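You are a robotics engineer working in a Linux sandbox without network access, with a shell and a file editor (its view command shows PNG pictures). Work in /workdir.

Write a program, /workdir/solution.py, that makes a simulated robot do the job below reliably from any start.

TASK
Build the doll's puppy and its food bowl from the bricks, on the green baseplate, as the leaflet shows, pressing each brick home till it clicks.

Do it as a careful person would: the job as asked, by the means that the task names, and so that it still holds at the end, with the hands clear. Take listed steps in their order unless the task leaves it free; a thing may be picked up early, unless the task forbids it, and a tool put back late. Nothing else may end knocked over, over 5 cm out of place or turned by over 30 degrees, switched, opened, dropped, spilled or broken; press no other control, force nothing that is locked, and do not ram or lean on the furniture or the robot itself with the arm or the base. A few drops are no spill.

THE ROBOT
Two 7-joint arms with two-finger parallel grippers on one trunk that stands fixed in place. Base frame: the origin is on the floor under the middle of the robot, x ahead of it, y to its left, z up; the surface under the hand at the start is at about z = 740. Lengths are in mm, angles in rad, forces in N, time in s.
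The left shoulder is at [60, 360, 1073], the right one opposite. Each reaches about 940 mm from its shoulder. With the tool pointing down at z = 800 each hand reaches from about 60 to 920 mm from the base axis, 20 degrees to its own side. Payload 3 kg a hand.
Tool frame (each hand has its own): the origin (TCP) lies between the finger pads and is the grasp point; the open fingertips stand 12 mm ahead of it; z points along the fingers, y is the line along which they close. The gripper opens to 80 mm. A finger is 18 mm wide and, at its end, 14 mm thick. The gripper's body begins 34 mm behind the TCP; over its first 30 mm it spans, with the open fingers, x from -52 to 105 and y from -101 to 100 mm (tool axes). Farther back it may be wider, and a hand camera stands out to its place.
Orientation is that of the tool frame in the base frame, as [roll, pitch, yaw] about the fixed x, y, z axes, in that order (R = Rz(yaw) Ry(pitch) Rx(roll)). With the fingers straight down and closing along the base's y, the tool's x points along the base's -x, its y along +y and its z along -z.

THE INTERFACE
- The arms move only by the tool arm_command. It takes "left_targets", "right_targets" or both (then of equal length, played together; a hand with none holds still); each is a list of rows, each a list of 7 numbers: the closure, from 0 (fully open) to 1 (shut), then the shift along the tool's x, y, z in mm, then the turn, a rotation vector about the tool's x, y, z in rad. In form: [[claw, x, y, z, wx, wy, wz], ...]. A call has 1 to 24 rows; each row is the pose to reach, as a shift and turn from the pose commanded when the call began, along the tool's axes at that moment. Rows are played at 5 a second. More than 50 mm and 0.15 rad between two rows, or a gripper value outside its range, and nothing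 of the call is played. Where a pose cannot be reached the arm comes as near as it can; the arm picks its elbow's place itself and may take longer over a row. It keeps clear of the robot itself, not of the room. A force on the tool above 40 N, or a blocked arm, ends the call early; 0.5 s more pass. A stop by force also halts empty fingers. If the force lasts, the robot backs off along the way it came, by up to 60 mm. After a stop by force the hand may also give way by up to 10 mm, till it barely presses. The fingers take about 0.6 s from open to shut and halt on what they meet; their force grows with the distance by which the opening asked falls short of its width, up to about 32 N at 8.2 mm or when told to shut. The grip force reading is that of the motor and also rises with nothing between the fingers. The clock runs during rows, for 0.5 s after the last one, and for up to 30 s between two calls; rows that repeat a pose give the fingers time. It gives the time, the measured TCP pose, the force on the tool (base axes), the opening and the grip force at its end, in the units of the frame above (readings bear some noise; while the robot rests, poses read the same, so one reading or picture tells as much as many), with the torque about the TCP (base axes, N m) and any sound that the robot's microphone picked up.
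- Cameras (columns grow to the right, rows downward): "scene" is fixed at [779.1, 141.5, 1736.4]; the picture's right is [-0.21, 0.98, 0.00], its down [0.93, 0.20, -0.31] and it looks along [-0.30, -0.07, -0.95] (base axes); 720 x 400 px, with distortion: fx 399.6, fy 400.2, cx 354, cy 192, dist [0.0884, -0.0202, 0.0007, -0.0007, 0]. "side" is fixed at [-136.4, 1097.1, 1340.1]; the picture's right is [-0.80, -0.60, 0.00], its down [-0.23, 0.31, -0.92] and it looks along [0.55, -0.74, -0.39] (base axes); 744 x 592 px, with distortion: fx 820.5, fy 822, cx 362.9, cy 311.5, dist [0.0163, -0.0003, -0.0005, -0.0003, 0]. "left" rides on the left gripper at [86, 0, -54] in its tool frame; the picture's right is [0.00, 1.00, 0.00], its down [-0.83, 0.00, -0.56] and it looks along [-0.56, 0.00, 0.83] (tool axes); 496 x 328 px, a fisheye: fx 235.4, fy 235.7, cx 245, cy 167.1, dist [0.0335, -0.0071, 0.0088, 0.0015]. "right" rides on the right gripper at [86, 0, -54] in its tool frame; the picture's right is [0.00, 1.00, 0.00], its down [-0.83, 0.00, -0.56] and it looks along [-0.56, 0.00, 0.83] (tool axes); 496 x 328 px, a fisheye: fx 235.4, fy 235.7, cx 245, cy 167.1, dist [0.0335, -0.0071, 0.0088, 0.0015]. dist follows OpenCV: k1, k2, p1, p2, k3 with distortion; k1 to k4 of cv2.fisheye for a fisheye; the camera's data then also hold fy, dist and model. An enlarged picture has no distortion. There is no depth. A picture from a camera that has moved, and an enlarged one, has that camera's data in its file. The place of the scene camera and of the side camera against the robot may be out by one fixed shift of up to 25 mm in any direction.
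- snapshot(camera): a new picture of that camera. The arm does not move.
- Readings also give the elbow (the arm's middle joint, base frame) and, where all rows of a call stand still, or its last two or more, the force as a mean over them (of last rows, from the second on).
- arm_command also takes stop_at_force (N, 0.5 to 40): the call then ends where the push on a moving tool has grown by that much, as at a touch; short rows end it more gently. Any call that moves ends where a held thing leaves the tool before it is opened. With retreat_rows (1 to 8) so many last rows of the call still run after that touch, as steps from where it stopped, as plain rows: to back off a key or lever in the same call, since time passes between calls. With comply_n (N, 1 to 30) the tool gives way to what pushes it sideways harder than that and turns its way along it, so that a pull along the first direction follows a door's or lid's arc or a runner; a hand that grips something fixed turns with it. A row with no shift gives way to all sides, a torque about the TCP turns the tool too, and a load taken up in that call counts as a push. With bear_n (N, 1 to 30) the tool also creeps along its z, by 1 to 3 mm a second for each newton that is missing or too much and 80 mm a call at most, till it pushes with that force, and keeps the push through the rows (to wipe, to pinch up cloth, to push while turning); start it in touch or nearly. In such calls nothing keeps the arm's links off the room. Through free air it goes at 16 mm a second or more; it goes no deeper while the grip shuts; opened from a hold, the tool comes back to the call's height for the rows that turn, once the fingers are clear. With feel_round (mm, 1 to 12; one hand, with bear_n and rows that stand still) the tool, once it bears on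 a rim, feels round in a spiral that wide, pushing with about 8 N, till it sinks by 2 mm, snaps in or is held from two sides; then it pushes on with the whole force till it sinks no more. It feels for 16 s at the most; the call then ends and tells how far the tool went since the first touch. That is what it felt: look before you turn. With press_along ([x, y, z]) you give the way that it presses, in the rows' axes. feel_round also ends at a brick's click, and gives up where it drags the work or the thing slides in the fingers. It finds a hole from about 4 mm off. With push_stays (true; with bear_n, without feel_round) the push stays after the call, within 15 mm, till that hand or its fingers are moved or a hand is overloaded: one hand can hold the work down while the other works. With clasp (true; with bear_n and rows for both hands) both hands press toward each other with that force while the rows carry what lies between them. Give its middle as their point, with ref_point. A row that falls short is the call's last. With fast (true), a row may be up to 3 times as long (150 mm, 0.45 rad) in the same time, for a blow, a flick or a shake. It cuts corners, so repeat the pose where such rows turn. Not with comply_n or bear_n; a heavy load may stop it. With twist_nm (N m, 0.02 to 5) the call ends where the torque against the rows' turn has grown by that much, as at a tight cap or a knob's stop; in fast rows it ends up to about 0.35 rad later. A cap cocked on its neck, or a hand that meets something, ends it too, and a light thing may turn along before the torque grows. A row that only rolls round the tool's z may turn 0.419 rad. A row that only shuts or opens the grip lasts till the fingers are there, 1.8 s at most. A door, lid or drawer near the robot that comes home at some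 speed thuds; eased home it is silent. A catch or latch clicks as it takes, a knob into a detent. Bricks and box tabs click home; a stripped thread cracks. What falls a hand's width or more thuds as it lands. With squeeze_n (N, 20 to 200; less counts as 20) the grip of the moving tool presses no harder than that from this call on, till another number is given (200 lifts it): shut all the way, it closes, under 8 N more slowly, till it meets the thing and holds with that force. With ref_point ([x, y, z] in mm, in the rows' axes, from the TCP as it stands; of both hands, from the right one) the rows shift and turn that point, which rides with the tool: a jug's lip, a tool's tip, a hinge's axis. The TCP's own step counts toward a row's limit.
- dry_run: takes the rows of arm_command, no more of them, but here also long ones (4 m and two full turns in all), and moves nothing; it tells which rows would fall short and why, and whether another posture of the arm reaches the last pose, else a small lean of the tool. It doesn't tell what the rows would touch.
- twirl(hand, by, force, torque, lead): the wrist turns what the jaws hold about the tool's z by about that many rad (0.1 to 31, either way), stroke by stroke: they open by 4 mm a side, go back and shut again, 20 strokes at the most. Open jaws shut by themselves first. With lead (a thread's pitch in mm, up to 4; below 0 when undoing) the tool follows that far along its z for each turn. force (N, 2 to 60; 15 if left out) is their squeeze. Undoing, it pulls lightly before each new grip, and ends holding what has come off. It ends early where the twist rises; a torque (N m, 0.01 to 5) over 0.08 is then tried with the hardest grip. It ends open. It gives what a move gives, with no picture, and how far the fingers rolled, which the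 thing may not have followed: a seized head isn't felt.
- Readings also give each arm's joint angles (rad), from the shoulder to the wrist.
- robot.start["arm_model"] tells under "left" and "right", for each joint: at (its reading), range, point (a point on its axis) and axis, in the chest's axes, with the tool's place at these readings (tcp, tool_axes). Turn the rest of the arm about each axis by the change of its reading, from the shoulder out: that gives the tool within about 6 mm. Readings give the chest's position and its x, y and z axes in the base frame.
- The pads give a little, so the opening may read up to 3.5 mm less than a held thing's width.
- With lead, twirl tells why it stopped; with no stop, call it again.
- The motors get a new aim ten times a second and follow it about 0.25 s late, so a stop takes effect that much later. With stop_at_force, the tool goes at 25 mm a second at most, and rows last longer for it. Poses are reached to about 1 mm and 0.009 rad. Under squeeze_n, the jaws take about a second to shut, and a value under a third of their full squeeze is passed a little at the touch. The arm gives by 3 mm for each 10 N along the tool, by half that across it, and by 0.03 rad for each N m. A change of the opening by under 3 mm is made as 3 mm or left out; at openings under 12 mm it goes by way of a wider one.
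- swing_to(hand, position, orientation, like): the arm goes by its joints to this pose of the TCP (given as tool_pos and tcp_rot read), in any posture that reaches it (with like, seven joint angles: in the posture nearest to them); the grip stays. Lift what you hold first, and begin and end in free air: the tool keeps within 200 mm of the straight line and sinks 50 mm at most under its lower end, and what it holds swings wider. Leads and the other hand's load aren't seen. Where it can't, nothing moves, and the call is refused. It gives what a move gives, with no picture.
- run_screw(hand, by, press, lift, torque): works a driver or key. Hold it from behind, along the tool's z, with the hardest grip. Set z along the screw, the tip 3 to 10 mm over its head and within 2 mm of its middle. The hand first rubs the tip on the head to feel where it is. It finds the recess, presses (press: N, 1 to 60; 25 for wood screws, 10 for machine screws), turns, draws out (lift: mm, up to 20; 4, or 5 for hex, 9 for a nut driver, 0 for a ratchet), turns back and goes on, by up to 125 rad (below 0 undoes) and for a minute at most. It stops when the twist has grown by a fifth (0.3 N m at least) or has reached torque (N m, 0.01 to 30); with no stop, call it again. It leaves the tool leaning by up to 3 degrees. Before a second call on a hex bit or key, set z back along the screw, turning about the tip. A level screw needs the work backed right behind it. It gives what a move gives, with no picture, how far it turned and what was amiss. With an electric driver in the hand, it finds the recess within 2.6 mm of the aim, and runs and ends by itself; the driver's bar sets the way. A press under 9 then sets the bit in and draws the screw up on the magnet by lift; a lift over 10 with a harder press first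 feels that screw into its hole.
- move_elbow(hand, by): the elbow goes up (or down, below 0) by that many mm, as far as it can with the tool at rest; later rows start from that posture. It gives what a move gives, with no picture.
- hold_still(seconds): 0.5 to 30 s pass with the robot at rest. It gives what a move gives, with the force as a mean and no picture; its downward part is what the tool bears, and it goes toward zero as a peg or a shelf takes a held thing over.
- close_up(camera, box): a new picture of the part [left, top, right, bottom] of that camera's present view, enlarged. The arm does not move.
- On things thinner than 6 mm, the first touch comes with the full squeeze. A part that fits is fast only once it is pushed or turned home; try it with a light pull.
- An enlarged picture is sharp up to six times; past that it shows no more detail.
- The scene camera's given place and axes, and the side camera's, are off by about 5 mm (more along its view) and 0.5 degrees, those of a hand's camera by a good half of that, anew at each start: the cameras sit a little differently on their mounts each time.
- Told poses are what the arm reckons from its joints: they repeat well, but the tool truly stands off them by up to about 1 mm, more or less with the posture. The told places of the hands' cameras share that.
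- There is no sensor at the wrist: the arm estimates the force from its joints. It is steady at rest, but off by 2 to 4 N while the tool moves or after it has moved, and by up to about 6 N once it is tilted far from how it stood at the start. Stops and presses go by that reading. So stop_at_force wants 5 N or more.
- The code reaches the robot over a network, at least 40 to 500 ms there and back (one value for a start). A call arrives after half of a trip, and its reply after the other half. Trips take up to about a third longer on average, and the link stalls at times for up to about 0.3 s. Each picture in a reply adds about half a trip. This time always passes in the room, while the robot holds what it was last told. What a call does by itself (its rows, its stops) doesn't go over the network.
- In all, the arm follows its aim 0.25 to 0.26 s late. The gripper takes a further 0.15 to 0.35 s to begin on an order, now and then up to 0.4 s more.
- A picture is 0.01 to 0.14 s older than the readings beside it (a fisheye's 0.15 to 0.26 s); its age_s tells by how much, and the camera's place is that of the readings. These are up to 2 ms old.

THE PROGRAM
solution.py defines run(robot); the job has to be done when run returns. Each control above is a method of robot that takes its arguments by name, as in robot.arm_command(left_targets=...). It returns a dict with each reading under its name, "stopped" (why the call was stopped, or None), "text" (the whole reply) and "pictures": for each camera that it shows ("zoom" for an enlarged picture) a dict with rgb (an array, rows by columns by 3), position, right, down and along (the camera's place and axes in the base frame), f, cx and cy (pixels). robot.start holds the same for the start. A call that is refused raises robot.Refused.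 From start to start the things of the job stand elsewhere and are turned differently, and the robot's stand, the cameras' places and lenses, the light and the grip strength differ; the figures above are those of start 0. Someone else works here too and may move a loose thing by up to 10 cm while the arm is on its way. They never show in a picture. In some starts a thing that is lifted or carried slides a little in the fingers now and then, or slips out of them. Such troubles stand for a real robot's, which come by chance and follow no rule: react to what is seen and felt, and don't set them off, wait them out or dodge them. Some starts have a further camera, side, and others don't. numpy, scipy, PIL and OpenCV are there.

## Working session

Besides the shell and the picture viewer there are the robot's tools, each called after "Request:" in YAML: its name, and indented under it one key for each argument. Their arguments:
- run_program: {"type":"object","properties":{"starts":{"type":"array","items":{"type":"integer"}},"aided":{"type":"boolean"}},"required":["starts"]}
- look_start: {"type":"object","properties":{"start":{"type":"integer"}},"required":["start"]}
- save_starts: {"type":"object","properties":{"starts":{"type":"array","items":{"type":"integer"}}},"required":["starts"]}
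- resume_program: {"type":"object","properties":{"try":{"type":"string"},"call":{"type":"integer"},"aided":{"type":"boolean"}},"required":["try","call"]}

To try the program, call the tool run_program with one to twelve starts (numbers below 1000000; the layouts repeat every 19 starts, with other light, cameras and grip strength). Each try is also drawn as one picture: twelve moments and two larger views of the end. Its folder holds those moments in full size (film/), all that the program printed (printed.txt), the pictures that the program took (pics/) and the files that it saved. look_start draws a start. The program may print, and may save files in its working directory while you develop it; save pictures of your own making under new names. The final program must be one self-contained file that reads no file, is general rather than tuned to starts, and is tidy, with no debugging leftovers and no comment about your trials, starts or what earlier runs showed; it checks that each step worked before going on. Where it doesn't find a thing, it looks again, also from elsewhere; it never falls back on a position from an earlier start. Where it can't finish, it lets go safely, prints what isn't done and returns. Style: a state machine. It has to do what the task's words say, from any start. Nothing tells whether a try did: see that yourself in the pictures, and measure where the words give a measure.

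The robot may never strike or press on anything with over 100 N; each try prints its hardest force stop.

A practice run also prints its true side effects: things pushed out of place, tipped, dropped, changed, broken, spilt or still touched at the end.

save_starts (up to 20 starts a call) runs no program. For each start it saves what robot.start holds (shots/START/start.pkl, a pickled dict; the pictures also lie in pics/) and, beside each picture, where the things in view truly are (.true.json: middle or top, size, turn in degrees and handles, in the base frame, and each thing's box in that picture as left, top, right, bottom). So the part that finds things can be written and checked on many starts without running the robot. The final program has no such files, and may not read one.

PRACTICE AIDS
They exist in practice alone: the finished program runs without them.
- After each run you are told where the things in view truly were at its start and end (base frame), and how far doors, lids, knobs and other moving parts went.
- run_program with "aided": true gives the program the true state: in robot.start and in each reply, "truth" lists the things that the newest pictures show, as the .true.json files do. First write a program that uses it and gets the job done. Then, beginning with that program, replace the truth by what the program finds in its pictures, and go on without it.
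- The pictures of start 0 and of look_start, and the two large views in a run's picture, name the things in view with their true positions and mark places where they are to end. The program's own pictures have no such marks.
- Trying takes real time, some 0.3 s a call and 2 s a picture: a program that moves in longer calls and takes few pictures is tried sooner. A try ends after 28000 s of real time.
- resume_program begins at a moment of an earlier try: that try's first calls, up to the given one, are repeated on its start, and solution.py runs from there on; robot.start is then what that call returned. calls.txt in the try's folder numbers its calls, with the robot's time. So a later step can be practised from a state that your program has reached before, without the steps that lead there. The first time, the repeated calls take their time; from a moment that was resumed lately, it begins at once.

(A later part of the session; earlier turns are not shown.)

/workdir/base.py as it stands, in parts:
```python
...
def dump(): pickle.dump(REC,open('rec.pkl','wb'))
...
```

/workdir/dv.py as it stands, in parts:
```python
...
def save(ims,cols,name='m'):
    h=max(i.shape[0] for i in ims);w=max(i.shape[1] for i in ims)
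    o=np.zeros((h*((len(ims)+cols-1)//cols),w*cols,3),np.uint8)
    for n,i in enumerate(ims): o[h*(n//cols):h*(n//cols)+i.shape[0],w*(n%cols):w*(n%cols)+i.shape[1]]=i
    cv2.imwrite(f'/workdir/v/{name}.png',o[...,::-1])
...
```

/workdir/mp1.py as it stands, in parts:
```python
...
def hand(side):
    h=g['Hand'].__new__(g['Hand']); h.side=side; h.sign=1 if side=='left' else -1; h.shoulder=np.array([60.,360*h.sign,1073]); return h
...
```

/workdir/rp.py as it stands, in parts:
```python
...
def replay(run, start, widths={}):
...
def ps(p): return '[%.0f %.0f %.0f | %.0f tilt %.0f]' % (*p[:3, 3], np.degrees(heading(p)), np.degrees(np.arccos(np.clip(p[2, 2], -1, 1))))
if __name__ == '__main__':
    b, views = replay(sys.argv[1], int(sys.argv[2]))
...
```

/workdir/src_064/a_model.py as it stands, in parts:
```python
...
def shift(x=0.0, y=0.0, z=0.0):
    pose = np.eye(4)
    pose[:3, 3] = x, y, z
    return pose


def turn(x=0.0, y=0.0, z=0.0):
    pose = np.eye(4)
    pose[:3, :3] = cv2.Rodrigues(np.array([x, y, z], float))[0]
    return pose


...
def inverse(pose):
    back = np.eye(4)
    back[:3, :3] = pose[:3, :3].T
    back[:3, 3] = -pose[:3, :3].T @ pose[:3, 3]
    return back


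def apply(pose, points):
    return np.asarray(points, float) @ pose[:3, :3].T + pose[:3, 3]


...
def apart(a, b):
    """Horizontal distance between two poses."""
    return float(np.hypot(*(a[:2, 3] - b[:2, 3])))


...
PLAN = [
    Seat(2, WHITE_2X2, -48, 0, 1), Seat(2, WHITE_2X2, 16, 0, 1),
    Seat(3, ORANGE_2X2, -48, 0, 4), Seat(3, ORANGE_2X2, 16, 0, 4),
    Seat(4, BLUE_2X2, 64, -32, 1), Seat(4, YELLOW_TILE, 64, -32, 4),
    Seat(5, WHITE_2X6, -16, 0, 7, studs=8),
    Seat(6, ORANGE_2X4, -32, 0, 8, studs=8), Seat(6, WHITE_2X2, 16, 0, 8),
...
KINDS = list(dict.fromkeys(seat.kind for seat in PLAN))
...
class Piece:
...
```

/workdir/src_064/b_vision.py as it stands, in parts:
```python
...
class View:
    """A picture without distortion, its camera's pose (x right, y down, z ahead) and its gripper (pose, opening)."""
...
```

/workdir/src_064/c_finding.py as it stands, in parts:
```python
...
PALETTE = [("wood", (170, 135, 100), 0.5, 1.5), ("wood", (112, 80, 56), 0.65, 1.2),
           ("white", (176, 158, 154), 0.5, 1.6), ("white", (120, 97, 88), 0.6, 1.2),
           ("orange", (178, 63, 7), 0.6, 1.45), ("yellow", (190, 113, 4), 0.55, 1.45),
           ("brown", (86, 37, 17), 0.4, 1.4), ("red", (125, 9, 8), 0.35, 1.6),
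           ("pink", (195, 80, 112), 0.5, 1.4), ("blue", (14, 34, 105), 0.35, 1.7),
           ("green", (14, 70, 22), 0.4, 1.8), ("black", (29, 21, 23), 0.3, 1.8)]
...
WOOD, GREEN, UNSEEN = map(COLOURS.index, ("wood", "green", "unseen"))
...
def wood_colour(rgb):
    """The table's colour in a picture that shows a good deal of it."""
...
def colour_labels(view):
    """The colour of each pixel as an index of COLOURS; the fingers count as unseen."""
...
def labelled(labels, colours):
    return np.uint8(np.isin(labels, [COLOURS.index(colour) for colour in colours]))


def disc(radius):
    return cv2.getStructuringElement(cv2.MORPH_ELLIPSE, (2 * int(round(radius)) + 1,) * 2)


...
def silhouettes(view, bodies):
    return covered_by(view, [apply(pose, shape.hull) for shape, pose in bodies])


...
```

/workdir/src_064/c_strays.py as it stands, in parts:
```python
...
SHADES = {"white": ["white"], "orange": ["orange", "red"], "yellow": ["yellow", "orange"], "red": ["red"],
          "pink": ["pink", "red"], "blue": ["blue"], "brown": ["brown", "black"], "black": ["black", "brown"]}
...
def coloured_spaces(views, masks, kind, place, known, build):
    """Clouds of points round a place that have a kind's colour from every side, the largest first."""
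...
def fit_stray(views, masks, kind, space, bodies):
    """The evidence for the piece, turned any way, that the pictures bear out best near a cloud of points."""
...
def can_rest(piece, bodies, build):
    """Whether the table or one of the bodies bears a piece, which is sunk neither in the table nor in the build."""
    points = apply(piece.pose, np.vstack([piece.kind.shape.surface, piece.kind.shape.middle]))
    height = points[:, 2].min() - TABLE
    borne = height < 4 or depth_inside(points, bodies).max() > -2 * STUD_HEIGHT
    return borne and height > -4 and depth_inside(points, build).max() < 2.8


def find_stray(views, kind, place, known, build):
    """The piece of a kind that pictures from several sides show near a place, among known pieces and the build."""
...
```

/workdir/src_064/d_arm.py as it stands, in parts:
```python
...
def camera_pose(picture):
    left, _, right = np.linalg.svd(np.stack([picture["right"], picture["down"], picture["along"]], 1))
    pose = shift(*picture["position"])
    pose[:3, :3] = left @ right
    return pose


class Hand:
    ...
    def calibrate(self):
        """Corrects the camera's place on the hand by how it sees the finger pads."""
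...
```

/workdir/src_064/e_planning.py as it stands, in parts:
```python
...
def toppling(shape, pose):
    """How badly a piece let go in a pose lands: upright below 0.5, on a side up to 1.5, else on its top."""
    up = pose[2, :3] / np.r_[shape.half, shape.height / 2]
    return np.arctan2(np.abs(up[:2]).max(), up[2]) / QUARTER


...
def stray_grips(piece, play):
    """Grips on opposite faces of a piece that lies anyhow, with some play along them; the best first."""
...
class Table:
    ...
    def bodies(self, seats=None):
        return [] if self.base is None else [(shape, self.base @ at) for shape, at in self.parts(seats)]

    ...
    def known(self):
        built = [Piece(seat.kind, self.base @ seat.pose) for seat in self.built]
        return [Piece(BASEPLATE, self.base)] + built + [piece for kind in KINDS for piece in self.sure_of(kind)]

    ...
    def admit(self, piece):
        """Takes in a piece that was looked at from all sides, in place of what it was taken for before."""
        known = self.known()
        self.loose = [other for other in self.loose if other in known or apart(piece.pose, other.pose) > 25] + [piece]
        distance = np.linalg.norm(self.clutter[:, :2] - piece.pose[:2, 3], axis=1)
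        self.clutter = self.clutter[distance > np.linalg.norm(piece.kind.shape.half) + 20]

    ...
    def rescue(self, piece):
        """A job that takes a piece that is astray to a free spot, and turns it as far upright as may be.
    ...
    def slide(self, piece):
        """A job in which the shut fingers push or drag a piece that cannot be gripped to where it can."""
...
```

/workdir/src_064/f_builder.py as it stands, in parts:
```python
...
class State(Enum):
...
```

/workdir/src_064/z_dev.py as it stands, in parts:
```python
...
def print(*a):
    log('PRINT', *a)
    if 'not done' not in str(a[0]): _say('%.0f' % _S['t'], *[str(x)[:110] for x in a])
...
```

```bash
cd /workdir && cat src/d_arm.py; cat src/z_dev.py
```

```text
# ---------------------------------------------------------------- the arms

UPPER_ARM, FOREARM, WRIST_BEHIND, WRIST_ASIDE = 326.5, 392.5, 207.0, 88.0
LEAST_BEND = -0.24
ROLL_MIDDLE, ROLL_SPAN = 0.785, 2.865
ROWS_PER_CALL, ROW_SHIFT, ROW_TURN, FINEST_TURN = 24, 42.0, 0.13, 0.0055
RESTING_JOINTS = [-0.41, -0.63, 0.0, 2.69, 0.0, 1.09, -0.41]
CLEAR_HEIGHT = TABLE + 440
OUTWARD_YIELD = 0.12   # mm away from the shoulder for each mm that the arm gives under a push


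class Trouble(Exception):
    """A step did not work out."""


def camera_pose(picture):
    left, _, right = np.linalg.svd(np.stack([picture["right"], picture["down"], picture["along"]], 1))
    pose = shift(*picture["position"])
    pose[:3, :3] = left @ right
    return pose


class Hand:
    """One arm with its gripper and its camera; pose is where the tool is, aim where it was sent."""

    def __init__(self, robot, side, heard):
        self.robot, self.side, self.heard = robot, side, heard
        self.sign = 1 if side == "left" else -1
        self.shoulder = np.array([60.0, 360.0 * self.sign, 1073.0])
        self.rest = shift(380, 500 * self.sign, 1060) @ FINGERS_DOWN
        self.opening, self.shortfalls = WIDEST, 0
        self.note(robot.start)
        self.aim = self.pose
        self.lens = robot.start["pictures"][side]
        self.mount = inverse(self.pose) @ camera_pose(self.lens)

    def note(self, reply):
        self.pose = shift(*reply[self.side + "_tool_pos"])
        self.pose[:3, :3] = Rotation.from_euler("xyz", reply[self.side + "_tcp_rot"]).as_matrix()
        self.width = reply[self.side + "_width"]
        self.push = reply[self.side + "_wrist_force"][2]
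        joints = reply[self.side + "_joint angles"]
        self.elbow_drift, self.wrist_twist = abs(joints[2]), abs(joints[4]) - joints[5]
        self.listen(reply)

    def listen(self, reply):
        sounds = " ".join(line for line in reply["text"].splitlines() if line.startswith("heard"))
        self.heard.update({sound: sounds.count(sound) for sound in ("click", "pop")})

    @property
    def holding(self):
        return self.opening == 0 and self.width > 3

    @property
    def cramped(self):
        """Whether the arm is caught at the end of a joint's range, or its wrist has turned over toward one."""
        return self.shortfalls > 1 or self.wrist_twist > 2.2

    def azimuth(self, point):
        return np.arctan2(point[1] - self.shoulder[1], point[0] - self.shoulder[0])

    def roll(self, pose):
        """How far the last joint stands from the middle of its range in a pose."""
        x, y, _ = ((self.shoulder - pose[:3, 3]) * [1, 1, pose[2, 2] ** 4]) @ pose[:3, :3]
        return wrap(np.arctan2(y, x) + self.sign * ROLL_MIDDLE)

    def slack(self, pose):
        """How far a pose lies inside the arm's reach and the ranges of its wrist, in mm."""
        x, y, z = apply(inverse(pose), self.shoulder)
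        aside, behind = np.hypot(x, y) - WRIST_ASIDE, -z - WRIST_BEHIND
        stretch = np.hypot(aside, behind)
        cosine = (stretch ** 2 + FOREARM ** 2 - UPPER_ARM ** 2) / (2 * stretch * FOREARM)
        bend = np.arctan2(aside, behind) - np.arccos(min(cosine, 1.0))
        return min(UPPER_ARM + FOREARM - stretch, stretch - 220, 200 * (bend - LEAST_BEND),
                   200 * (ROLL_SPAN - 0.15 - abs(self.roll(pose))))

    def side_lean(self, pose):
        """How far the tool leans out of the arm's own plane; the elbow has to swing out for that."""
        return abs((turn(z=-self.azimuth(pose[:3, 3])) @ pose)[1, 2])

    def within_reach(self, pose):
        """The pose, drawn toward the arm's easy range as far as need be."""
        for _ in range(15):
            if self.slack(pose) < 20:
                pose = shift(*0.1 * ([480, 200 * self.sign] - pose[:2, 3])) @ pose
        return pose

    def line(self, start, end, stride=ROW_SHIFT):
        """Poses on a straight line, turning the way that keeps the last joint in its range."""
        a, b = start[:3, 3], end[:3, 3]
        swing = self.azimuth(b) - self.azimuth(a)
        spin = self.roll(end) - self.roll(start)
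        spin += wrap(heading(end) - heading(start) - swing - spin)
        tilt = offset(turn(z=swing + spin) @ start, end)[3:]
        count = np.linalg.norm(b - a) / stride
        count = int(max(count, (abs(spin) + 1.5 * abs(swing) + np.linalg.norm(tilt)) / ROW_TURN)) + 1
        poses = []
        for part in np.arange(1, count + 1) / count:
            point = a + part * (b - a)
            pose = turn(z=self.azimuth(point) - self.azimuth(a) + part * spin) @ start @ turn(*(part * tilt))
            pose[:3, 3] = point
            poses.append(pose)
        return poses

    def route(self, *stops, stride=ROW_SHIFT):
        """Poses through the given stops, with a short rest at each."""
        poses = []
        for start, end in zip((self.aim, *stops), stops):
            poses += self.line(start, end, stride) + [end]
        return poses

    def play(self, poses, **options):
        for first in range(0, len(poses), ROWS_PER_CALL):
            part = poses[first:first + ROWS_PER_CALL]
            rows = [[1 - self.opening / WIDEST, *map(float, offset(self.aim, pose))] for pose in part]
            reply = self.robot.arm_command(**{self.side + "_targets": rows}, **options)
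            self.note(reply)
            self.aim = self.pose if reply["stopped"] else part[-1]
            if reply["stopped"]:
                raise Trouble(f"the {self.side} hand was {reply['stopped']}")

    def move(self, *stops, stride=ROW_SHIFT, **options):
        """Goes through free air and makes sure of having got to the last stop."""
        self.play(self.route(*stops, stride=stride), **options)
        if self.misses(stops[-1]):
            self.aim = self.pose
            self.raise_elbow()
            self.play(self.route(stops[-1]), stop_at_force=10)
        if self.misses(stops[-1]):
            self.aim, self.shortfalls = self.pose, self.shortfalls + 1
            raise Trouble(f"the {self.side} hand fell short")
        self.aim, self.shortfalls = moved(self.aim, offset(self.aim, self.pose) / 2), 0

    def misses(self, pose):
        return np.linalg.norm(offset(self.pose, pose) * [1, 1, 1, 100, 100, 100]) > 5

    def come_to_rest(self):
        self.note(self.robot.hold_still(seconds=0.5))
        self.aim = self.pose

    def raise_elbow(self):
        """Undoes the elbow's sideways drift, which would in time run the shoulder into its stop."""
        if self.elbow_drift > 0.45:
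            self.note(self.robot.move_elbow(hand=self.side, by=200))
            self.aim = self.pose

    def swing_home(self):
        """Goes by the joints to the resting pose in the arm's natural posture, if there is a way."""
        angles = Rotation.from_matrix(self.rest[:3, :3]).as_euler("xyz")
        with suppress(self.robot.Refused):
            self.note(self.robot.swing_to(hand=self.side, position=self.rest[:3, 3].tolist(),
                                          orientation=angles.tolist(), like=RESTING_JOINTS))
        self.aim, self.shortfalls = self.pose, 0

    def unwind(self):
        """Frees a cramped arm: it rises clear of everything, leaning outward to spare the wrist, and swings home."""
        place, azimuth = self.pose[:3, 3], self.azimuth(self.pose[:3, 3])
        outward = np.array([np.sin(azimuth), -np.cos(azimuth), 0]) / 500
        self.play([shift(*place + [0, 0, up]) @ turn(*up * outward) @ shift(*-place) @ self.pose
                   for up in np.arange(0, CLEAR_HEIGHT - place[2], 20)], stop_at_force=15)
        self.swing_home()

    def nudge(self, wanted):
        """Corrects the aim by what the pose is off; turns finer than the arm's steps are left out."""
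        error = offset(self.pose, wanted)
        error[3:] *= np.abs(error[3:]) > FINEST_TURN
        self.play([moved(self.aim, error)] * 2)

    def sink(self, depth, aside=(0.0, 0.0)):
        """Lowers the aim slowly; against something, the arm's give makes this a push."""
        self.play(self.route(shift(*aside, -depth) @ self.aim, stride=2.0))

    def bear_down(self, depth):
        """Pushes harder, or eases off, making up for the way the arm yields outward under load."""
        azimuth = self.azimuth(self.pose[:3, 3])
        self.sink(depth, -OUTWARD_YIELD * depth * np.array([np.cos(azimuth), np.sin(azimuth)]))

    def touch_down(self, pose, short=2.5, stride=ROW_SHIFT):
        """Goes slowly to a pose next to something, and is content with a touch that far short of it."""
        try:
            self.move(pose, stride=stride, stop_at_force=9)
        except Trouble:
            if np.linalg.norm(offset(self.pose, pose)[:3]) > short:
                raise

    def set_opening(self, opening):
        self.opening = float(np.clip(opening, 0, WIDEST))
        self.play([self.aim])

    def fisheye_pixels(self, points):
        x, y, z = apply(inverse(self.pose @ self.mount), points).T
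        aside = np.hypot(x, y) + 1e-9
        angle = np.arctan2(aside, z)
        bent = angle * (1 + sum(k * angle ** (2 * n) for n, k in enumerate(self.lens["dist"], 1)))
        return np.c_[self.lens["cx"] + self.lens["f"] * bent * x / aside,
                     self.lens["cy"] + self.lens["fy"] * bent * y / aside]

    def photograph(self, points, margin=0.0):
        """An enlarged picture that shows the points and a margin (mm) round them."""
        pixels = self.fisheye_pixels(points)
        distance = np.linalg.norm(np.mean(points, axis=0) - (self.pose @ self.mount)[:3, 3])
        border = margin * self.lens["f"] / distance
        size = np.array(self.lens["rgb"].shape[1::-1])
        low = np.clip(pixels.min(0) - border, 0, size - 30)
        high = np.clip(pixels.max(0) + border, low + 30, size)
        reply = self.robot.close_up(camera=self.side, box=[*map(float, low), *map(float, high)])
        self.listen(reply)
        picture = reply["pictures"]["zoom"]
        centre = picture["cx"], picture["cy"]
        return View(picture["rgb"], self.pose @ self.mount, picture["f"], centre, (self.pose, self.width))

    def photograph_table(self, low, high):
        """A plan view of a rectangle of the table, from as many pictures as it takes to be sharp."""
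        cuts = [np.linspace(a, b, int(np.ceil((b - a) / 270)) + 1) for a, b in zip(low, high)]
        views = []
        for xs, ys in product(*(list(zip(cut, cut[1:])) for cut in cuts)):
            tile = list(product(np.linspace(*xs, 3), np.linspace(*ys, 3), [TABLE]))
            views.append(self.photograph(np.array(tile), 6.0))
        return plan_view(views, low, high)

    def calibrate(self):
        """Corrects the camera's place on the hand by how it sees the finger pads."""
        sightings = []
        for opening in (WIDEST, WIDEST / 2):
            self.set_opening(opening)
            edges = pad_edges(self.width)
            sightings.append((self.photograph(apply(self.pose, edges.points), 14.0), edges))
        seen = search_pose(*sightings[-1], self.pose, [10, 10, 10, 0, 0, 0], 1.0)
        for window in (1.5, 0.6):
            seen = refine_pose(sightings, seen, self.pose, [5, 5, 5, 0.006, 0.006, 0.006], window)
        if min(support(view, edges, seen) for view, edges in sightings) < 0.45:
            return False
        self.mount = inverse(seen) @ self.pose @ self.mount
        return True




# ================================================================ DEV HOOKS
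import time as _t, pickle as _pk, builtins as _b, traceback as _tb
np.set_printoptions(precision=2, suppress=True, linewidth=220)
_LOG = open('log.txt', 'w'); _STOCK = open('stock.txt', 'w'); _REC = []; _S = {'calls': 0, 't': 0, 'truth': None, 'state': '', 'b': None, 'T0': _t.time()}
def log(*a):
    if _S.get('sup'): a = (*a, 'pic', *_S.pop('sup'))
    _b.print('%6.1f' % _S['t'], *a, file=_LOG, flush=True)
def print(*a):
    log('PRINT', *a)
    if 'not done' not in str(a[0]): _say('%.0f' % _S['t'], *[str(x)[:110] for x in a])
def _say(*a):
    _S['said'] = _S.get('said', 0) + 1
    if _S['said'] <= DEV.get('lines', 8): _b.print(*a)
def _ps(p): return '[%.1f %.1f %.1f | %.1f]' % (*p[:3, 3], np.degrees(heading(p)))
def _wrap(cls, name, after):
    f = getattr(cls, name) if cls else globals()[name]
    def g(*a, **k):
        r = f(*a, **k); after(r, *a, **k); return r
    setattr(cls, name, g) if cls else globals().__setitem__(name, g)
class _Robot:
    def __init__(s, r): s.r = r; s.start = r.start; s.Refused = r.Refused
    def __getattr__(s, name):
        f = getattr(s.r, name)
        def g(**k):
            _S['calls'] += 1; r = f(**k); _S['t'] = r.get('t', _S['t'])
            if 'left_tool_pos' in r: _S['last'] = r
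            if r.get('truth'): _S['truth'] = r['truth']
            ex = [l for l in r['text'].split('\n') if 'heard' in l or 'stopped' in l or 'short' in l or 'bear' in l]
            if name == 'arm_command':
                side = 'left' if 'left_targets' in k else 'right'
                log('   cmd', side[0], len(k[side + '_targets']), {a: b for a, b in k.items() if 'targets' not in a} or '', r[side + '_tool_pos'], 'F', r[side + '_wrist_force'], 'w', r[side + '_width'], 'j', *np.round(r[side + '_joint angles'], 1), *ex)
            elif ex: log('   ', name, *ex)
            return r
        return g
def _err():
    b = _S['b']; h = b.job.hand.pose; F = level(*b.target[:3, 3], heading(h) + np.pi)
    e = offset(b.target, h @ b.held); M = F[:3, :3].T @ b.target[:3, :3]
    return np.r_[M @ e[:3], M @ e[3:] * 1e3]
_wrap(Hand, 'sink', lambda r, h, d, *a: _S['b'].held is not None and _S['state'] == 'press' and log('   SUNK %.1f' % d, _err(), 'clicks', max(0, _S['b'].joints - _S['b'].joints_before), 'F', h.push, 'gap %.1f' % _S['b'].gap()))
_wrap(Builder, 'align', lambda r, b: log('   ALIGNED', PLAN.index(b.job.seat), _err()))
def _photo(v, h, *a):
    b = _S['b']; n = len(_REC); v.n = n
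    _REC.append(dict(n=n, state=_S['state'], jpg=cv2.imencode('.jpg', v.rgb, [1, 93])[1], pose=v.pose, f=v.focal, c=v.centre, tool=h.pose, w=h.width, side=h.side,
                     held=b.held, taken=b.taken, kind=b.job and KINDS.index(b.job.piece.kind), seat=b.job and b.job.seat and PLAN.index(b.job.seat), hold=b.job and b.job.grip.hold, target=b.target, base=b.table.base, built=[PLAN.index(s) for s in b.table.built], fits=[], loose=[(KINDS.index(p.kind), p.pose) for p in b.table.loose], tag=_S.get('tag')))
_wrap(Hand, 'photograph', _photo)
def _sup(r, v, e, p):
    if hasattr(v, 'n'): _REC[v.n]['fits'].append((r, v.project(apply(p, e.points)).astype(np.float16), p))
    if hasattr(v, 'n') and _S['state'] != 'reach': _S.setdefault('sup', []).append('%d:%.2f' % (v.n, r))
_wrap(None, 'balanced_support', _sup)
_wrap(Builder, 'look_at_piece', lambda r, b, h, p: log('   seen pic', len(_REC) - 1, r[1].kind.name, '%.2f' % r[1].score, _ps(r[1].pose), 'expected', _ps(p.pose)))
_wrap(Builder, 'sight', lambda r, b, **k: log('   sight err', _err(), 'held', offset(inverse(b.job.grip.hold), b.held) * [1, 1, 1, 1e3, 1e3, 1e3], 'gap %.1f' % b.gap(), 'seat', offset(b.table.base @ b.job.seat.pose, b.target) * [1, 1, 1, 1e3, 1e3, 1e3]))
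_wrap(Builder, 'grasp', lambda r, b: b.held is not None and log('   TAKEN', offset(np.eye(4), b.taken @ b.job.grip.hold) * [1, 1, 1, 1e3, 1e3, 1e3], 'z %.2f' % ((b.job.hand.pose @ b.taken)[2, 3] - TABLE)))
def _seeload(b, v, f=Builder.see_load):
    t = b.taken
    try: return f(b, v)
    finally:
        if b.taken is not t: log('   SLID', offset(np.eye(4), b.taken @ inverse(t)) * [1, 1, 1, 1e3, 1e3, 1e3], 'w', b.job.hand.width)
Builder.see_load = _seeload
_wrap(Hand, 'calibrate', lambda r, h: log('   calibrated', r, h.mount[:3, 3]))
def _stock(r, t, scans):
    log('   stock', None if t.base is None else _ps(t.base), 'missing', [k.name for k in t.missing()], len(t.loose))
    _b.print(*['%s %s %.2f' % (p.kind.name, _ps(p.pose), p.score) for p in t.loose], '', sep='\n', file=_STOCK, flush=True)
_wrap(Table, 'take_stock', _stock)
def _tilt(p): return np.degrees(np.arccos(np.clip(p[2, 2], -1, 1)))
def _stray(p, views, kind, place, known, build):
    m = 'HUNT %s at %s pics %d.. -> %s' % (kind.name, place[:2].round(), views[0].n, p and '%s tilt %.0f score %.2f' % (_ps(p.pose), _tilt(p.pose), p.score))
    log('  ', m); _say('%.0f' % _S['t'], m)
    _REC[views[0].n]['hunt'] = (KINDS.index(kind), place, [((KINDS + [BASEPLATE]).index(k.kind), k.pose) for k in known], p and p.pose, len(views), _S['truth'])
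_wrap(None, 'find_stray', _stray)
_wrap(Table, 'locate_baseplate', lambda r, t, scans: (log('   base', t.base is not None and _ps(t.base)), _S.setdefault('scans', []).append([(cv2.imencode('.jpg', p.rgb, [1, 95])[1], p.pose, p.focal, p.centre, p.gripper) for p, l in scans])))
def _job(j, t):
    if j and j.piece.astray: log('   RESCUE tilt %.0f -> %.0f lean %.0f/%.0f side %.2f share %.2f shove %d' % (_tilt(j.source), _tilt(j.spot), 180 - _tilt(j.tool), 180 - _tilt(j.spot @ j.grip.hold), j.hand.side_lean(j.tool), pad_share(j.piece.kind.shape, j.grip.hold, 0), j.sliding))
    if j: log('   JOB', j.hand.side, j.piece.kind.name, _ps(j.source @ j.grip.hold), 'seat', j.seat and PLAN.index(j.seat), 'spot', j.spot is not None and _ps(j.spot), 'cost %.0f grip %.0f w %.0f open %.0f slack %.0f' % (j.cost, j.grip.cost, j.grip.width, j.opening, j.hand.slack(j.source @ j.grip.hold)))
_wrap(Table, 'next_job', _job)
import io as _io, zlib as _zl, base64 as _b64
_NAMED = [*PLAN, *KINDS, BASEPLATE, *[k.shape for k in KINDS]]; _BIG = {}; _STATES = {}
class _P(_pk.Pickler):
    def persistent_id(s, o):
        if isinstance(o, type) and globals().get(o.__name__) is o and o.__module__ == __name__: return ('g', o.__name__)
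        if isinstance(o, State): return ('r', 1)
        if isinstance(o, (Seat, Kind, Shape)): return ('n', [x is o for x in _NAMED].index(True))
        if isinstance(o, _Robot): return ('r', 0)
        if isinstance(o, View): return ('r', 1)
        if isinstance(o, np.ndarray) and o.size > 3000: _BIG[id(o)] = o; return ('b', id(o))
class _U(_pk.Unpickler):
    def persistent_load(s, p): return {'g': globals(), 'n': _NAMED, 'r': [s.robot, None], 'b': s.big}[p[0]][p[1]]
def _state(name):
    f = getattr(Builder, name)
    def g(b):
        _S['state'] = name; _S['b'] = b; log(name.upper(), '(real %.0f call %d)' % (_t.time() - _S['T0'], _S['calls']))
        buf = _io.BytesIO(); _P(buf).dump(b); _STATES[_S['calls'], name] = buf.getvalue()
        if name == 'choose' and len(b.table.built) >= DEV.get('stop', 99) or b.detours > DEV.get('troubles', 99) and name != 'finish': return State.FINISH
        try: return f(b)
        except Exception as e:
            if not isinstance(e, Trouble): log(_tb.format_exc()); _say('EXC', _tb.format_exc()[-200:])
            raise
    setattr(Builder, name, g)
DEV = {}
#EXPERIMENT
for _s in State:
    if _s is not State.DONE: _state(_s.name.lower())
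def run(robot):
    try:
        if 'resume' in DEV:
            _S['calls'], name, blob, big = _pk.loads(_zl.decompress(_b64.b64decode(DEV['resume'])))
            u = _U(_io.BytesIO(blob)); u.robot = _Robot(robot); u.big = big; b = _S['b'] = u.load(); b.detours = 0
            DEV.get('patch', id)(b); b.state = State[DEV.get('state', name).upper()]; b.run()
        else: DEV.get('make', Builder)(_Robot(robot)).run()
    except Exception:
        log(_tb.format_exc()); _b.print(_tb.format_exc()[-900:])
    finally:
        _pk.dump(dict(rec=_REC, scans=_S.get('scans')), open('rec.pkl', 'wb'))
        _pk.dump((_STATES, _BIG), open('states.pkl', 'wb'))
        _b.print('built', len(_S['b'].table.built), 'troubles', _S['b'].detours, 'real %.0f' % (_t.time() - _S['T0']))
```

```bash
cd /workdir && cat > st1.py <<'EOF'
from rp import *
run='064_start98'
b, views = replay(run, 98)
b.calibrate()
def load(ns, side='left'):
    h=[h for h in b.hands if h.side==side][0]; out=[]
    for n in ns:
        f='/workdir/runs/%s/pics/%d_zoom.json'%(run,n); p=json.load(open(f))
        pose=camera_pose(p)@inverse(h.told)
        out.append(View(cv2.imread(f[:-4]+'png')[...,::-1].copy(), pose@h.mount, p['f'], (p['cx'],p['cy']), (pose, 47.0)))
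        print(n, ps(pose))
    return out
kind=[k for k in KINDS if '2x6' in k.name][0]
if __name__=='__main__':
    V=load([340,342,345,347])
    place=np.array([422,27,740.])
    masks=[labelled(colour_labels(v),SHADES['white']) for v in V]
    save([np.uint8(v.rgb*0.5+m[...,None]*100) for v,m in zip(V,masks)],4,'m2')
    for sp in coloured_spaces(V,masks,kind,place,[],[]):
        t=time.time(); e,p=fit_stray(V,masks,kind,sp,[]); print(len(sp),sp.mean(0),sp.min(0),sp.max(0),e,p.score,ps(p.pose),apply(p.pose,kind.shape.middle),can_rest(p,[],[]),time.time()-t)
EOF
python st1.py
```

```text
340 [447 10 851 | 152 tilt 180]
342 [441 41 850 | -128 tilt 180]
345 [408 41 850 | -47 tilt 180]
347 [404 9 850 | 32 tilt 180]
320 [419.25  25.41 763.77] [410.  15. 741.] [431.  39. 789.] 494.38069122145976 0.49335191010515156 [426 22 788 | 132 tilt 90] [423.47  24.   788.46] True 29.743202924728394
96 [395.97   5.47 798.12] [389.  -3. 789.] [404.  15. 804.] 104.73005923039284 0.30491743349691236 [403 5 784 | 121 tilt 90] [404.36   1.89 784.12] True 31.554910898208618
99 [350.61 -50.18 750.58] [332. -54. 741.] [365. -45. 765.] 191.20660241646834 0.42517083952631074 [336 -43 730 | -0 tilt 44] [333.33 -43.5  732.31] False 28.51975917816162
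```

View /workdir/v/m2.png

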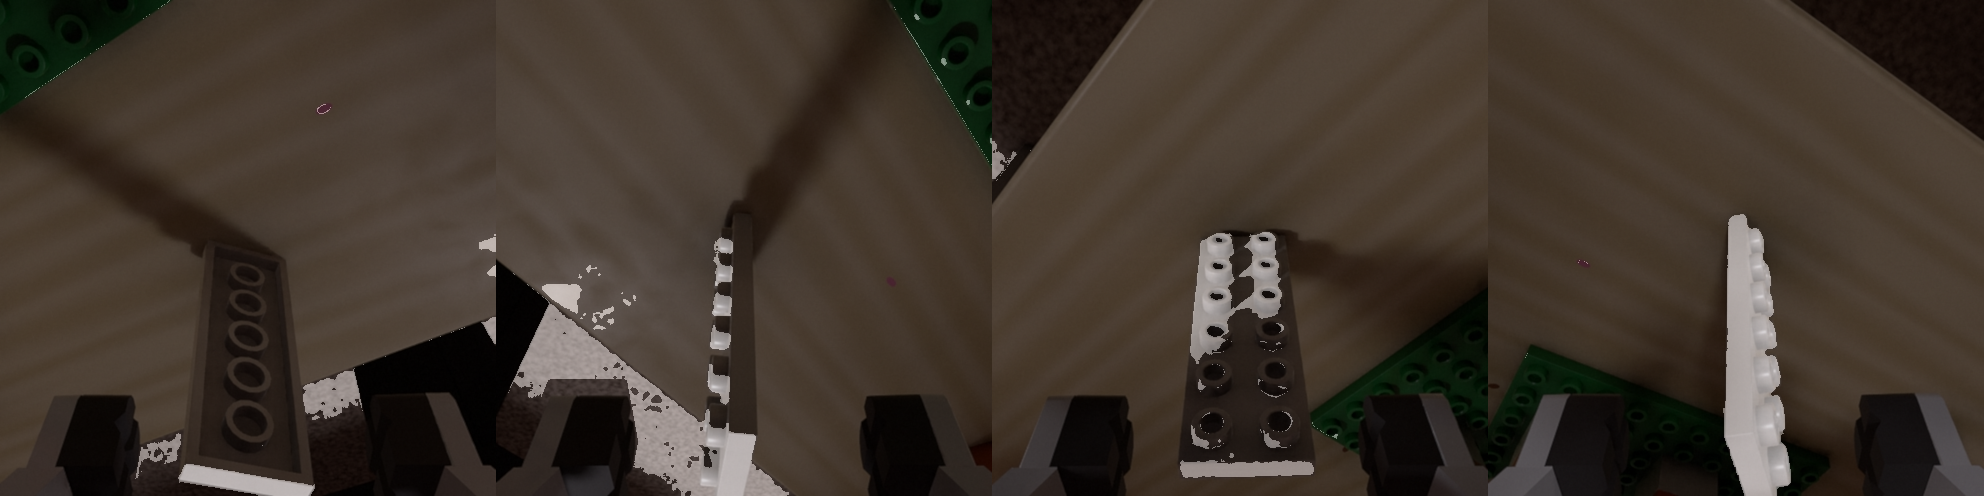

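```bash
cd /workdir && grep -n "CLEARLY\b.*=\|FAINT.*=" src/*.py | head; cat > st2.py <<'EOF'
from st1 import *
# survey replay for the table state
b.state=State.SURVEY
while b.state not in (State.CHOOSE, State.FINISH):
    s=b.state; b.state=getattr(b,s.name.lower())()
T=b.table
print(ps(T.base), len(T.loose))
for seat in PLAN[:6]:
    print(seat.kind.name, ps(T.base@seat.pose))
pickle.dump((T.base,[(KINDS.index(p.kind),p.pose,p.score) for p in T.loose],T.leaflets,T.clutter,T.known_top,[h.mount for h in b.hands]),open('/tmp/t98.pkl','wb'))
print(T.known_top.round())
EOF
python st2.py; grep -n "WOOD\|def colour_labels" -n src/c_finding.py | head -20; sed -n '/^PALETTE/,/^def labelled/p' src/c_finding.py
```

```text
src/c_finding.py:39:FAINT, FAIRLY, CLEARLY = 0.25, 0.36, 0.42   # scores of how well a thing is seen
[560 52 740 | 91 tilt 0] 20
white 2x2 brick [561 4 746 | 91 tilt 0]
white 2x2 brick [559 68 746 | 91 tilt 0]
orange 2x2 brick [561 4 766 | 91 tilt 0]
orange 2x2 brick [559 68 766 | 91 tilt 0]
blue 2x2 brick [590 117 746 | 91 tilt 0]
yellow 2x2 tile [590 117 766 | 91 tilt 0]
[[ 560.   52.]
 [ 616. -234.]
 [ 655. -116.]
 [ 670.  -15.]
 [ 428.  -24.]
 [ 456.   42.]
 [ 589.  417.]
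 [ 393.   80.]
 [ 466. -165.]
 [ 599.  183.]
 [ 457. -239.]
 [ 521.  326.]
 [ 467. -295.]
 [ 654.  172.]
 [ 401.  261.]
 [ 467.  165.]
 [ 363.  405.]
 [ 536.  210.]
 [ 410.  144.]
 [ 615.  236.]
 [ 474.  254.]]
37:WOOD, GREEN, UNSEEN = map(COLOURS.index, ("wood", "green", "unseen"))
70:def colour_labels(view):
173:    faults = labels[silhouettes(view, [plate]) > on_pieces] == WOOD, labels[on_pieces] == GREEN
189:            hidden = cv2.dilate(filled, square(90 * scale)) & (labels != WOOD)
246:    wood = labels[silhouettes(plan, [piece.body]) > 0] == WOOD
265:            if np.mean(labels[rim] == WOOD) < 0.35 or np.mean(labels[rim] == UNSEEN) > 0.1:
291:                           for mask, span in ((labels == WOOD, (-18, -6)), (paper, (3, 20)), (paper, (40, 60))))
PALETTE = [("wood", (170, 135, 100), 0.5, 1.5), ("wood", (112, 80, 56), 0.65, 1.2),
           ("white", (176, 158, 154), 0.5, 1.6), ("white", (120, 97, 88), 0.6, 1.2),
           ("orange", (178, 63, 7), 0.6, 1.45), ("yellow", (190, 113, 4), 0.55, 1.45),
           ("brown", (86, 37, 17), 0.4, 1.4), ("red", (125, 9, 8), 0.35, 1.6),
           ("pink", (195, 80, 112), 0.5, 1.4), ("blue", (14, 34, 105), 0.35, 1.7),
           ("green", (14, 70, 22), 0.4, 1.8), ("black", (29, 21, 23), 0.3, 1.8)]
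COLOURS = [*dict.fromkeys(entry[0] for entry in PALETTE), "unseen"]
WOOD, GREEN, UNSEEN = map(COLOURS.index, ("wood", "green", "unseen"))
FAMILIES = [("white",), ("orange",), ("yellow",), ("brown", "black"), ("red",), ("pink",), ("blue",)]
FAINT, FAIRLY, CLEARLY = 0.25, 0.36, 0.42   # scores of how well a thing is seen
LEAFLET_HEIGHT, LEAFLET_LEAN = 310.0, np.radians(28)
LOW_CLUTTER, TALL_CLUTTER = 30.0, 70.0


def colour_table():
    """The nearest palette colour for every RGB value, in steps of four."""
    samples = [(COLOURS.index(name), np.array(rgb) * light) for name, rgb, dim, bright in PALETTE
               for light in np.geomspace(dim, bright, 14)]
    tree = cKDTree(np.log(np.array([rgb for _, rgb in samples]) + 30.0))
    cube = np.moveaxis(np.mgrid[2:320:4, 2:320:4, 2:320:4], 0, -1)
    return np.array([index for index, _ in samples], np.uint8)[tree.query(np.log(cube + 30.0))[1]]


COLOUR_TABLE = colour_table()


def wood_colour(rgb):
    """The table's colour in a picture that shows a good deal of it."""
    pixels = cv2.blur(rgb, (5, 5))[::4, ::4].reshape(-1, 3).astype(float)
    pixels = pixels[(pixels.min(1) > 20) & (pixels.max(1) < 250)]
    tint = np.log(pixels[:, [0, 2]] / pixels[:, 1:2])
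    middle = np.array([0.28, -0.33])
    for radius in (0.17, 0.13, 0.1, 0.1):
        near = np.linalg.norm(tint - middle, axis=1) < radius
        if near.sum() < 50:
            return np.array(PALETTE[0][1], float)
        middle = np.median(tint[near], axis=0)
    return np.median(pixels[near], axis=0)


def colour_labels(view):
    """The colour of each pixel as an index of COLOURS; the fingers count as unseen."""
    balanced = np.arange(256)[None, :, None] * (PALETTE[0][1] / wood_colour(view.rgb))
    steps = cv2.LUT(cv2.GaussianBlur(view.rgb, (0, 0), 1.0), np.uint8(np.minimum(balanced / 4, len(COLOUR_TABLE) - 1)))
    labels = cv2.medianBlur(COLOUR_TABLE[steps[..., 0], steps[..., 1], steps[..., 2]], 5)
    tool, opening = view.gripper
    fingers = covered_by(view, [apply(tool, list(product(*ranges))) for ranges in finger_blocks(opening + 1)])
    labels[cv2.dilate(fingers | ~view.rgb.any(-1), disc(2)) > 0] = UNSEEN
    return labels


def labelled(labels, colours):
```

```bash
cd /workdir && cat > st3.py <<'EOF'
from st1 import *
def setup():
    T=b.table
    T.base,L,T.leaflets,T.clutter,T.known_top,_=pickle.load(open('/tmp/t98.pkl','rb'))
    T.loose=[Piece(KINDS[k],q,s) for k,q,s in L]
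    T.built=list(PLAN[:6])
    for xy in [(600,183),(616,-233),(428,-25),(521,326),(411,144),(393,79),(590,417),(456,42)]:
        if xy!=(600,183): T.loose=[p for p in T.loose if np.linalg.norm(p.pose[:2,3]-xy)>15]
    return T
if __name__=='__main__':
    T=setup()
    print([(p.kind.name,p.pose[:2,3].round()) for p in T.loose])
    V=load([340,342,345,347])
    t=time.time(); p=find_stray(V,kind,np.array([422,27,788.]),T.known(),T.bodies()); print(p and (ps(p.pose),p.score),time.time()-t)
    pickle.dump(p.pose,open('/tmp/p98.pkl','wb'))
    T.admit(p)
    t=time.time(); g=stray_grips(p,2.0); print(len(g),[(round(x.cost),round(toppling(kind.shape,x.ending),2),x.width) for x in g[:20]],time.time()-t)
    t=time.time(); j=T.rescue(p); print(j and (j.hand.side,ps(j.tool),ps(j.spot)),time.time()-t)
    t=time.time(); j=T.slide(p); print(j and (j.hand.side,ps(j.tool),ps(j.spot)),time.time()-t)
EOF
python st3.py
```

```text
[('orange 2x4 plate', array([ 655., -116.])), ('orange 2x4 plate', array([670., -15.])), ('orange 2x4 brick', array([ 466., -165.])), ('white 2x2 brick', array([599., 183.])), ('red 2x2 plate', array([ 457., -239.])), ('orange 2x2 brick', array([ 467., -295.])), ('pink 2x2 plate', array([654., 172.])), ('orange sloped brick', array([401., 261.])), ('brown 1x2 brick', array([467., 165.])), ('white 2x3 brick', array([363., 405.])), ('brown 2x2 tile', array([536., 210.])), ('brown 1x2 brick', array([615., 236.])), ('black 1x2 tile', array([474., 254.]))]
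340 [447 10 851 | 152 tilt 180]
342 [441 41 850 | -128 tilt 180]
345 [408 41 850 | -47 tilt 180]
347 [404 9 850 | 32 tilt 180]
None 33.68341517448425Traceback (most recent call last):
  File "/workdir/st3.py", line 15, in <module>
    pickle.dump(p.pose,open('/tmp/p98.pkl','wb'))
                ^^^^^^
AttributeError: 'NoneType' object has no attribute 'pose'
```

```bash
cd /workdir && cat > st4.py <<'EOF'
from st3 import *
T=setup()
V=load([340,342,345,347]); place=np.array([422,27,788.])
known=[p for p in T.known() if apart(p.pose,shift(*place))<200]; bodies=[p.body for p in known]
masks=[labelled(colour_labels(v),SHADES['white']) for v in V]
for sp in coloured_spaces(V,masks,kind,place,known,T.bodies()):
    t=time.time(); e,p=fit_stray(V,masks,kind,sp,bodies); print(len(sp),sp.mean(0),sp.min(0),sp.max(0),e,p.score,ps(p.pose),apply(p.pose,kind.shape.middle),can_rest(p,bodies,T.bodies()),time.time()-t)
true=shift(423.5,24,788)@turn(z=np.radians(132))
EOF
cat > st5.py <<'EOF'
from st3 import *
T=setup()
V=load([340,342,345,347]); place=np.array([422,27,740.])
masks=[labelled(colour_labels(v),SHADES['white']) for v in V]
sp=coloured_spaces(V,masks,kind,place,[],[])[0]
e,p=fit_stray(V,masks,kind,sp,[]); print(e,p.score,p.pose)
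pickle.dump(p.pose,open('/tmp/p98.pkl','wb'))
T.admit(p)
t=time.time(); g=stray_grips(p,2.0); print(len(g),[(round(x.cost),round(toppling(kind.shape,x.ending),2),x.width) for x in g[:20]],time.time()-t)
t=time.time(); j=T.rescue(p); print(j and (j.hand.side,ps(j.tool),ps(j.spot),ps(j.spot@j.grip.hold)),time.time()-t)
t=time.time(); j=T.slide(p); print(j and (j.hand.side,ps(j.tool),ps(j.spot)),time.time()-t)
EOF
export OMP_NUM_THREADS=1 OPENBLAS_NUM_THREADS=1; (python st4.py > /tmp/o4.txt 2>&1 &) ; python st5.py; sleep 10; cat /tmp/o4.txt
```

```text
340 [447 10 851 | 152 tilt 180]
342 [441 41 850 | -128 tilt 180]
345 [408 41 850 | -47 tilt 180]
347 [404 9 850 | 32 tilt 180]
494.38069122145976 0.49335191010515156 [[  0.    -0.74  -0.67 425.63]
 [ -0.    -0.67   0.74  21.64]
 [ -1.     0.    -0.   788.47]
 [  0.     0.     0.     1.  ]]
1386 [(72, np.float64(0.01), np.float64(31.46)), (74, np.float64(0.01), np.float64(31.46)), (75, np.float64(0.02), np.float64(31.46)), (77, np.float64(0.02), np.float64(31.46)), (78, np.float64(0.02), np.float64(31.46)), (78, np.float64(0.02), np.float64(31.46)), (78, np.float64(0.02), np.float64(31.46)), (80, np.float64(0.02), np.float64(31.46)), (80, np.float64(0.02), np.float64(31.46)), (80, np.float64(0.02), np.float64(31.46)), (80, np.float64(0.02), np.float64(31.46)), (81, np.float64(0.03), np.float64(31.46)), (81, np.float64(0.02), np.float64(31.46)), (81, np.float64(0.02), np.float64(31.46)), (81, np.float64(0.02), np.float64(31.46)), (81, np.float64(0.01), np.float64(31.46)), (83, np.float64(0.02), np.float64(31.46)), (83, np.float64(0.02), np.float64(31.46)), (83, np.float64(0.02), np.float64(31.46)), (83, np.float64(0.02), np.float64(31.46))] 2.9855775833129883
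('right', '[418 30 778 | 132 tilt 135]', '[463 -75 752 | 180 tilt 14]', '[450 -75 760 | 180 tilt 148]') 22.94761085510254
('left', '[416 47 840 | -43 tilt 180]', '[441 -36 788 | 132 tilt 90]') 0.00902247428894043
340 [447 10 851 | 152 tilt 180]
342 [441 41 850 | -128 tilt 180]
345 [408 41 850 | -47 tilt 180]
347 [404 9 850 | 32 tilt 180]
69 [401.61  54.65 812.04] [395.  48. 807.] [410.  63. 816.] -49.214998095042006 0.1935260436509979 [407 53 817 | -22 tilt 33] [405.33  54.48 819.87] False 35.569735288619995
```

```bash
cd /workdir && cat > st6.py <<'EOF'
from st3 import *
V=load([340,342,345,347]); pose=pickle.load(open('/tmp/p98.pkl','rb'))
ims=[]
for v in V:
    wc=wood_colour(v.rgb); bal=cv2.GaussianBlur(v.rgb,(0,0),1.0)*(np.array(PALETTE[0][1])/wc)
    L=colour_labels(v); sil=cv2.erode(silhouettes(v,[(kind.shape,pose)]),disc(2))>0
    print(wc,'plate',np.percentile(bal[sil],[10,50,90],axis=0).round().tolist(),np.bincount(L[sil],minlength=11))
    t=np.log(bal[...,0]+1)-np.log(bal[...,2]+1)
    w=(L==WOOD)&~sil
    print('   r/b plate',np.percentile(t[sil],[10,50,90]),'wood',np.percentile(t[w],[1,10,50,90]))
    t2=np.log(bal[...,1]+1)-np.log(bal[...,2]+1)
    print('   g/b plate',np.percentile(t2[sil],[10,50,90]),'wood',np.percentile(t2[w],[1,10,50,90]))
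    ims.append(np.vstack([LC[L],np.repeat(np.uint8(np.clip(t2*500,0,255))[...,None],3,-1)])[::2,::2])
save(ims,4,'m2')
EOF
python st6.py
```

```text
340 [447 10 851 | 152 tilt 180]
342 [441 41 850 | -128 tilt 180]
345 [408 41 850 | -47 tilt 180]
347 [404 9 850 | 32 tilt 180]
[147. 121.  98.] plate [[58.0, 39.0, 29.0], [90.0, 66.0, 49.0], [138.0, 107.0, 83.0]] [19922  1806     0     0    27     0     0     0     0  2876     0]
   r/b plate [0.5  0.6  0.68] wood [0.36 0.43 0.51 0.61]
   g/b plate [0.24 0.28 0.32] wood [0.18 0.23 0.29 0.37]
[146. 122. 100.] plate [[91.0, 68.0, 49.0], [118.0, 90.0, 66.0], [200.0, 176.0, 157.0]] [7082 4832    0    0   13    0    0    0    0    0    0]
   r/b plate [0.24 0.48 0.63] wood [0.35 0.42 0.53 0.68]
   g/b plate [0.11 0.24 0.33] wood [0.18 0.22 0.29 0.39]
[152. 124.  98.] plate [[57.0, 41.0, 33.0], [91.0, 69.0, 54.0], [131.0, 112.0, 99.0]] [14394  8489     0     0   103     0     0     0     0  2963     0]
   r/b plate [0.28 0.49 0.57] wood [0.41 0.45 0.52 0.67]
   g/b plate [0.12 0.21 0.27] wood [0.21 0.25 0.3  0.37]
[142. 116.  91.] plate [[152.0, 133.0, 119.0], [180.0, 158.0, 145.0], [201.0, 179.0, 167.0]] [  105 11761     0     0     0     0     0     0    16    11     2]
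   r/b plate [0.17 0.21 0.25] wood [0.43 0.46 0.53 0.61]
   g/b plate [0.06 0.09 0.11] wood [0.24 0.25 0.3  0.36]
```

View /workdir/v/m2.png

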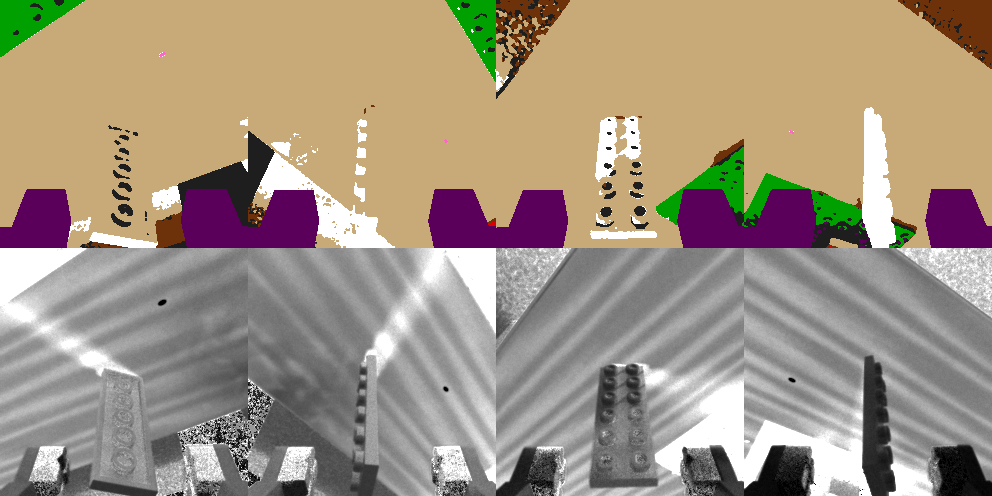

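```bash
cd /workdir && cat ed.py && sed -n '/^class Piece/,/^def /p' src/a_model.py && sed -n '/^def covered_by/,/^def /p;/^def silhouettes/,/^def /p' src/*.py
```

```text
def sub(path, old, new):
    s=open(path).read(); assert s.count(old)==1, (path, old, s.count(old))
    open(path,'w').write(s.replace(old,new))
def between(path, a, b, new):
    s=open(path).read(); i=s.index(a); j=s.index(b,i) if b else len(s)
    open(path,'w').write(s[:i]+new+s[j:])
A,V,C,D,P,B,Z=['src/'+n+'.py' for n in 'a_model b_vision c_finding d_arm e_planning f_builder z_dev'.split()]
class Piece:
    kind: Kind
    pose: np.ndarray
    score: float = 1.0

    @property
    def body(self):
        return self.kind.shape, self.pose

    @property
    def astray(self):
        """Whether it does anything but stand upright on the table."""
        return not np.allclose(self.pose[2], [0, 0, 1, TABLE])

    def like_poses(self):
        """All upright poses in which the piece looks the same."""
        angles = [0] if self.astray else np.arange(0, 6, self.kind.shape.period)
        return [self.pose @ turn(z=angle) for angle in angles]

    def covers(self, other):
        """Whether another piece's middle lies so near that the two cannot both be there."""
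        place = np.abs(apply(inverse(self.pose), other.pose[:3, 3])[:2])
        return apart(self.pose, other.pose) < 18 or not self.astray and (place < self.kind.shape.half).all()

    def pose_like(self, other):
        return min(self.like_poses(), key=lambda pose: abs(wrap(heading(pose) - heading(other))))


# ---------------------------------------------------------------- the gripper, in its tool frame

TIP, FINGER_HALF, WIDEST = 12.0, 9.4, 80.0
# Boxes, each given by its x, y and z ranges; a finger's y counts from its pad.
FINGER = [((-FINGER_HALF, FINGER_HALF), (0, 14.5), (-7, TIP)), ((-10, 10), (8, 18), (-13, -5)),
          ((-10, 10), (8, 21), (-13, -9)), ((-10.5, 10.5), (12, 24), (-17, -13)),
          ((-10.5, 10.5), (12, 26.5), (-35, -17))]
PALM = ((-22, 22), (-101, 101), (-66, -34))
HOUSING = [((-30, 30), (-101, 101), (-112, -66)), ((-55, 0), (-15, 15), (-112, -45)),
           ((0, 106), (-18, 18), (-112, -50)), ((-48, 48), (-92, 48), (-170, -110)),
           ((-75, 75), (-75, 75), (-260, -150))]


def finger_blocks(opening):
def covered_by(view, hulls):
    """The pixels that lie inside any of the given sets of points."""
    mask = np.zeros(view.rgb.shape[:2], np.uint8)
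    for hull in hulls:
        cv2.fillConvexPoly(mask, cv2.convexHull(np.int32(np.rint(view.project(hull)))), 1)
    return mask


def silhouettes(view, bodies):
def silhouettes(view, bodies):
    return covered_by(view, [apply(pose, shape.hull) for shape, pose in bodies])


def match_outline(plan, blob, shape):
```

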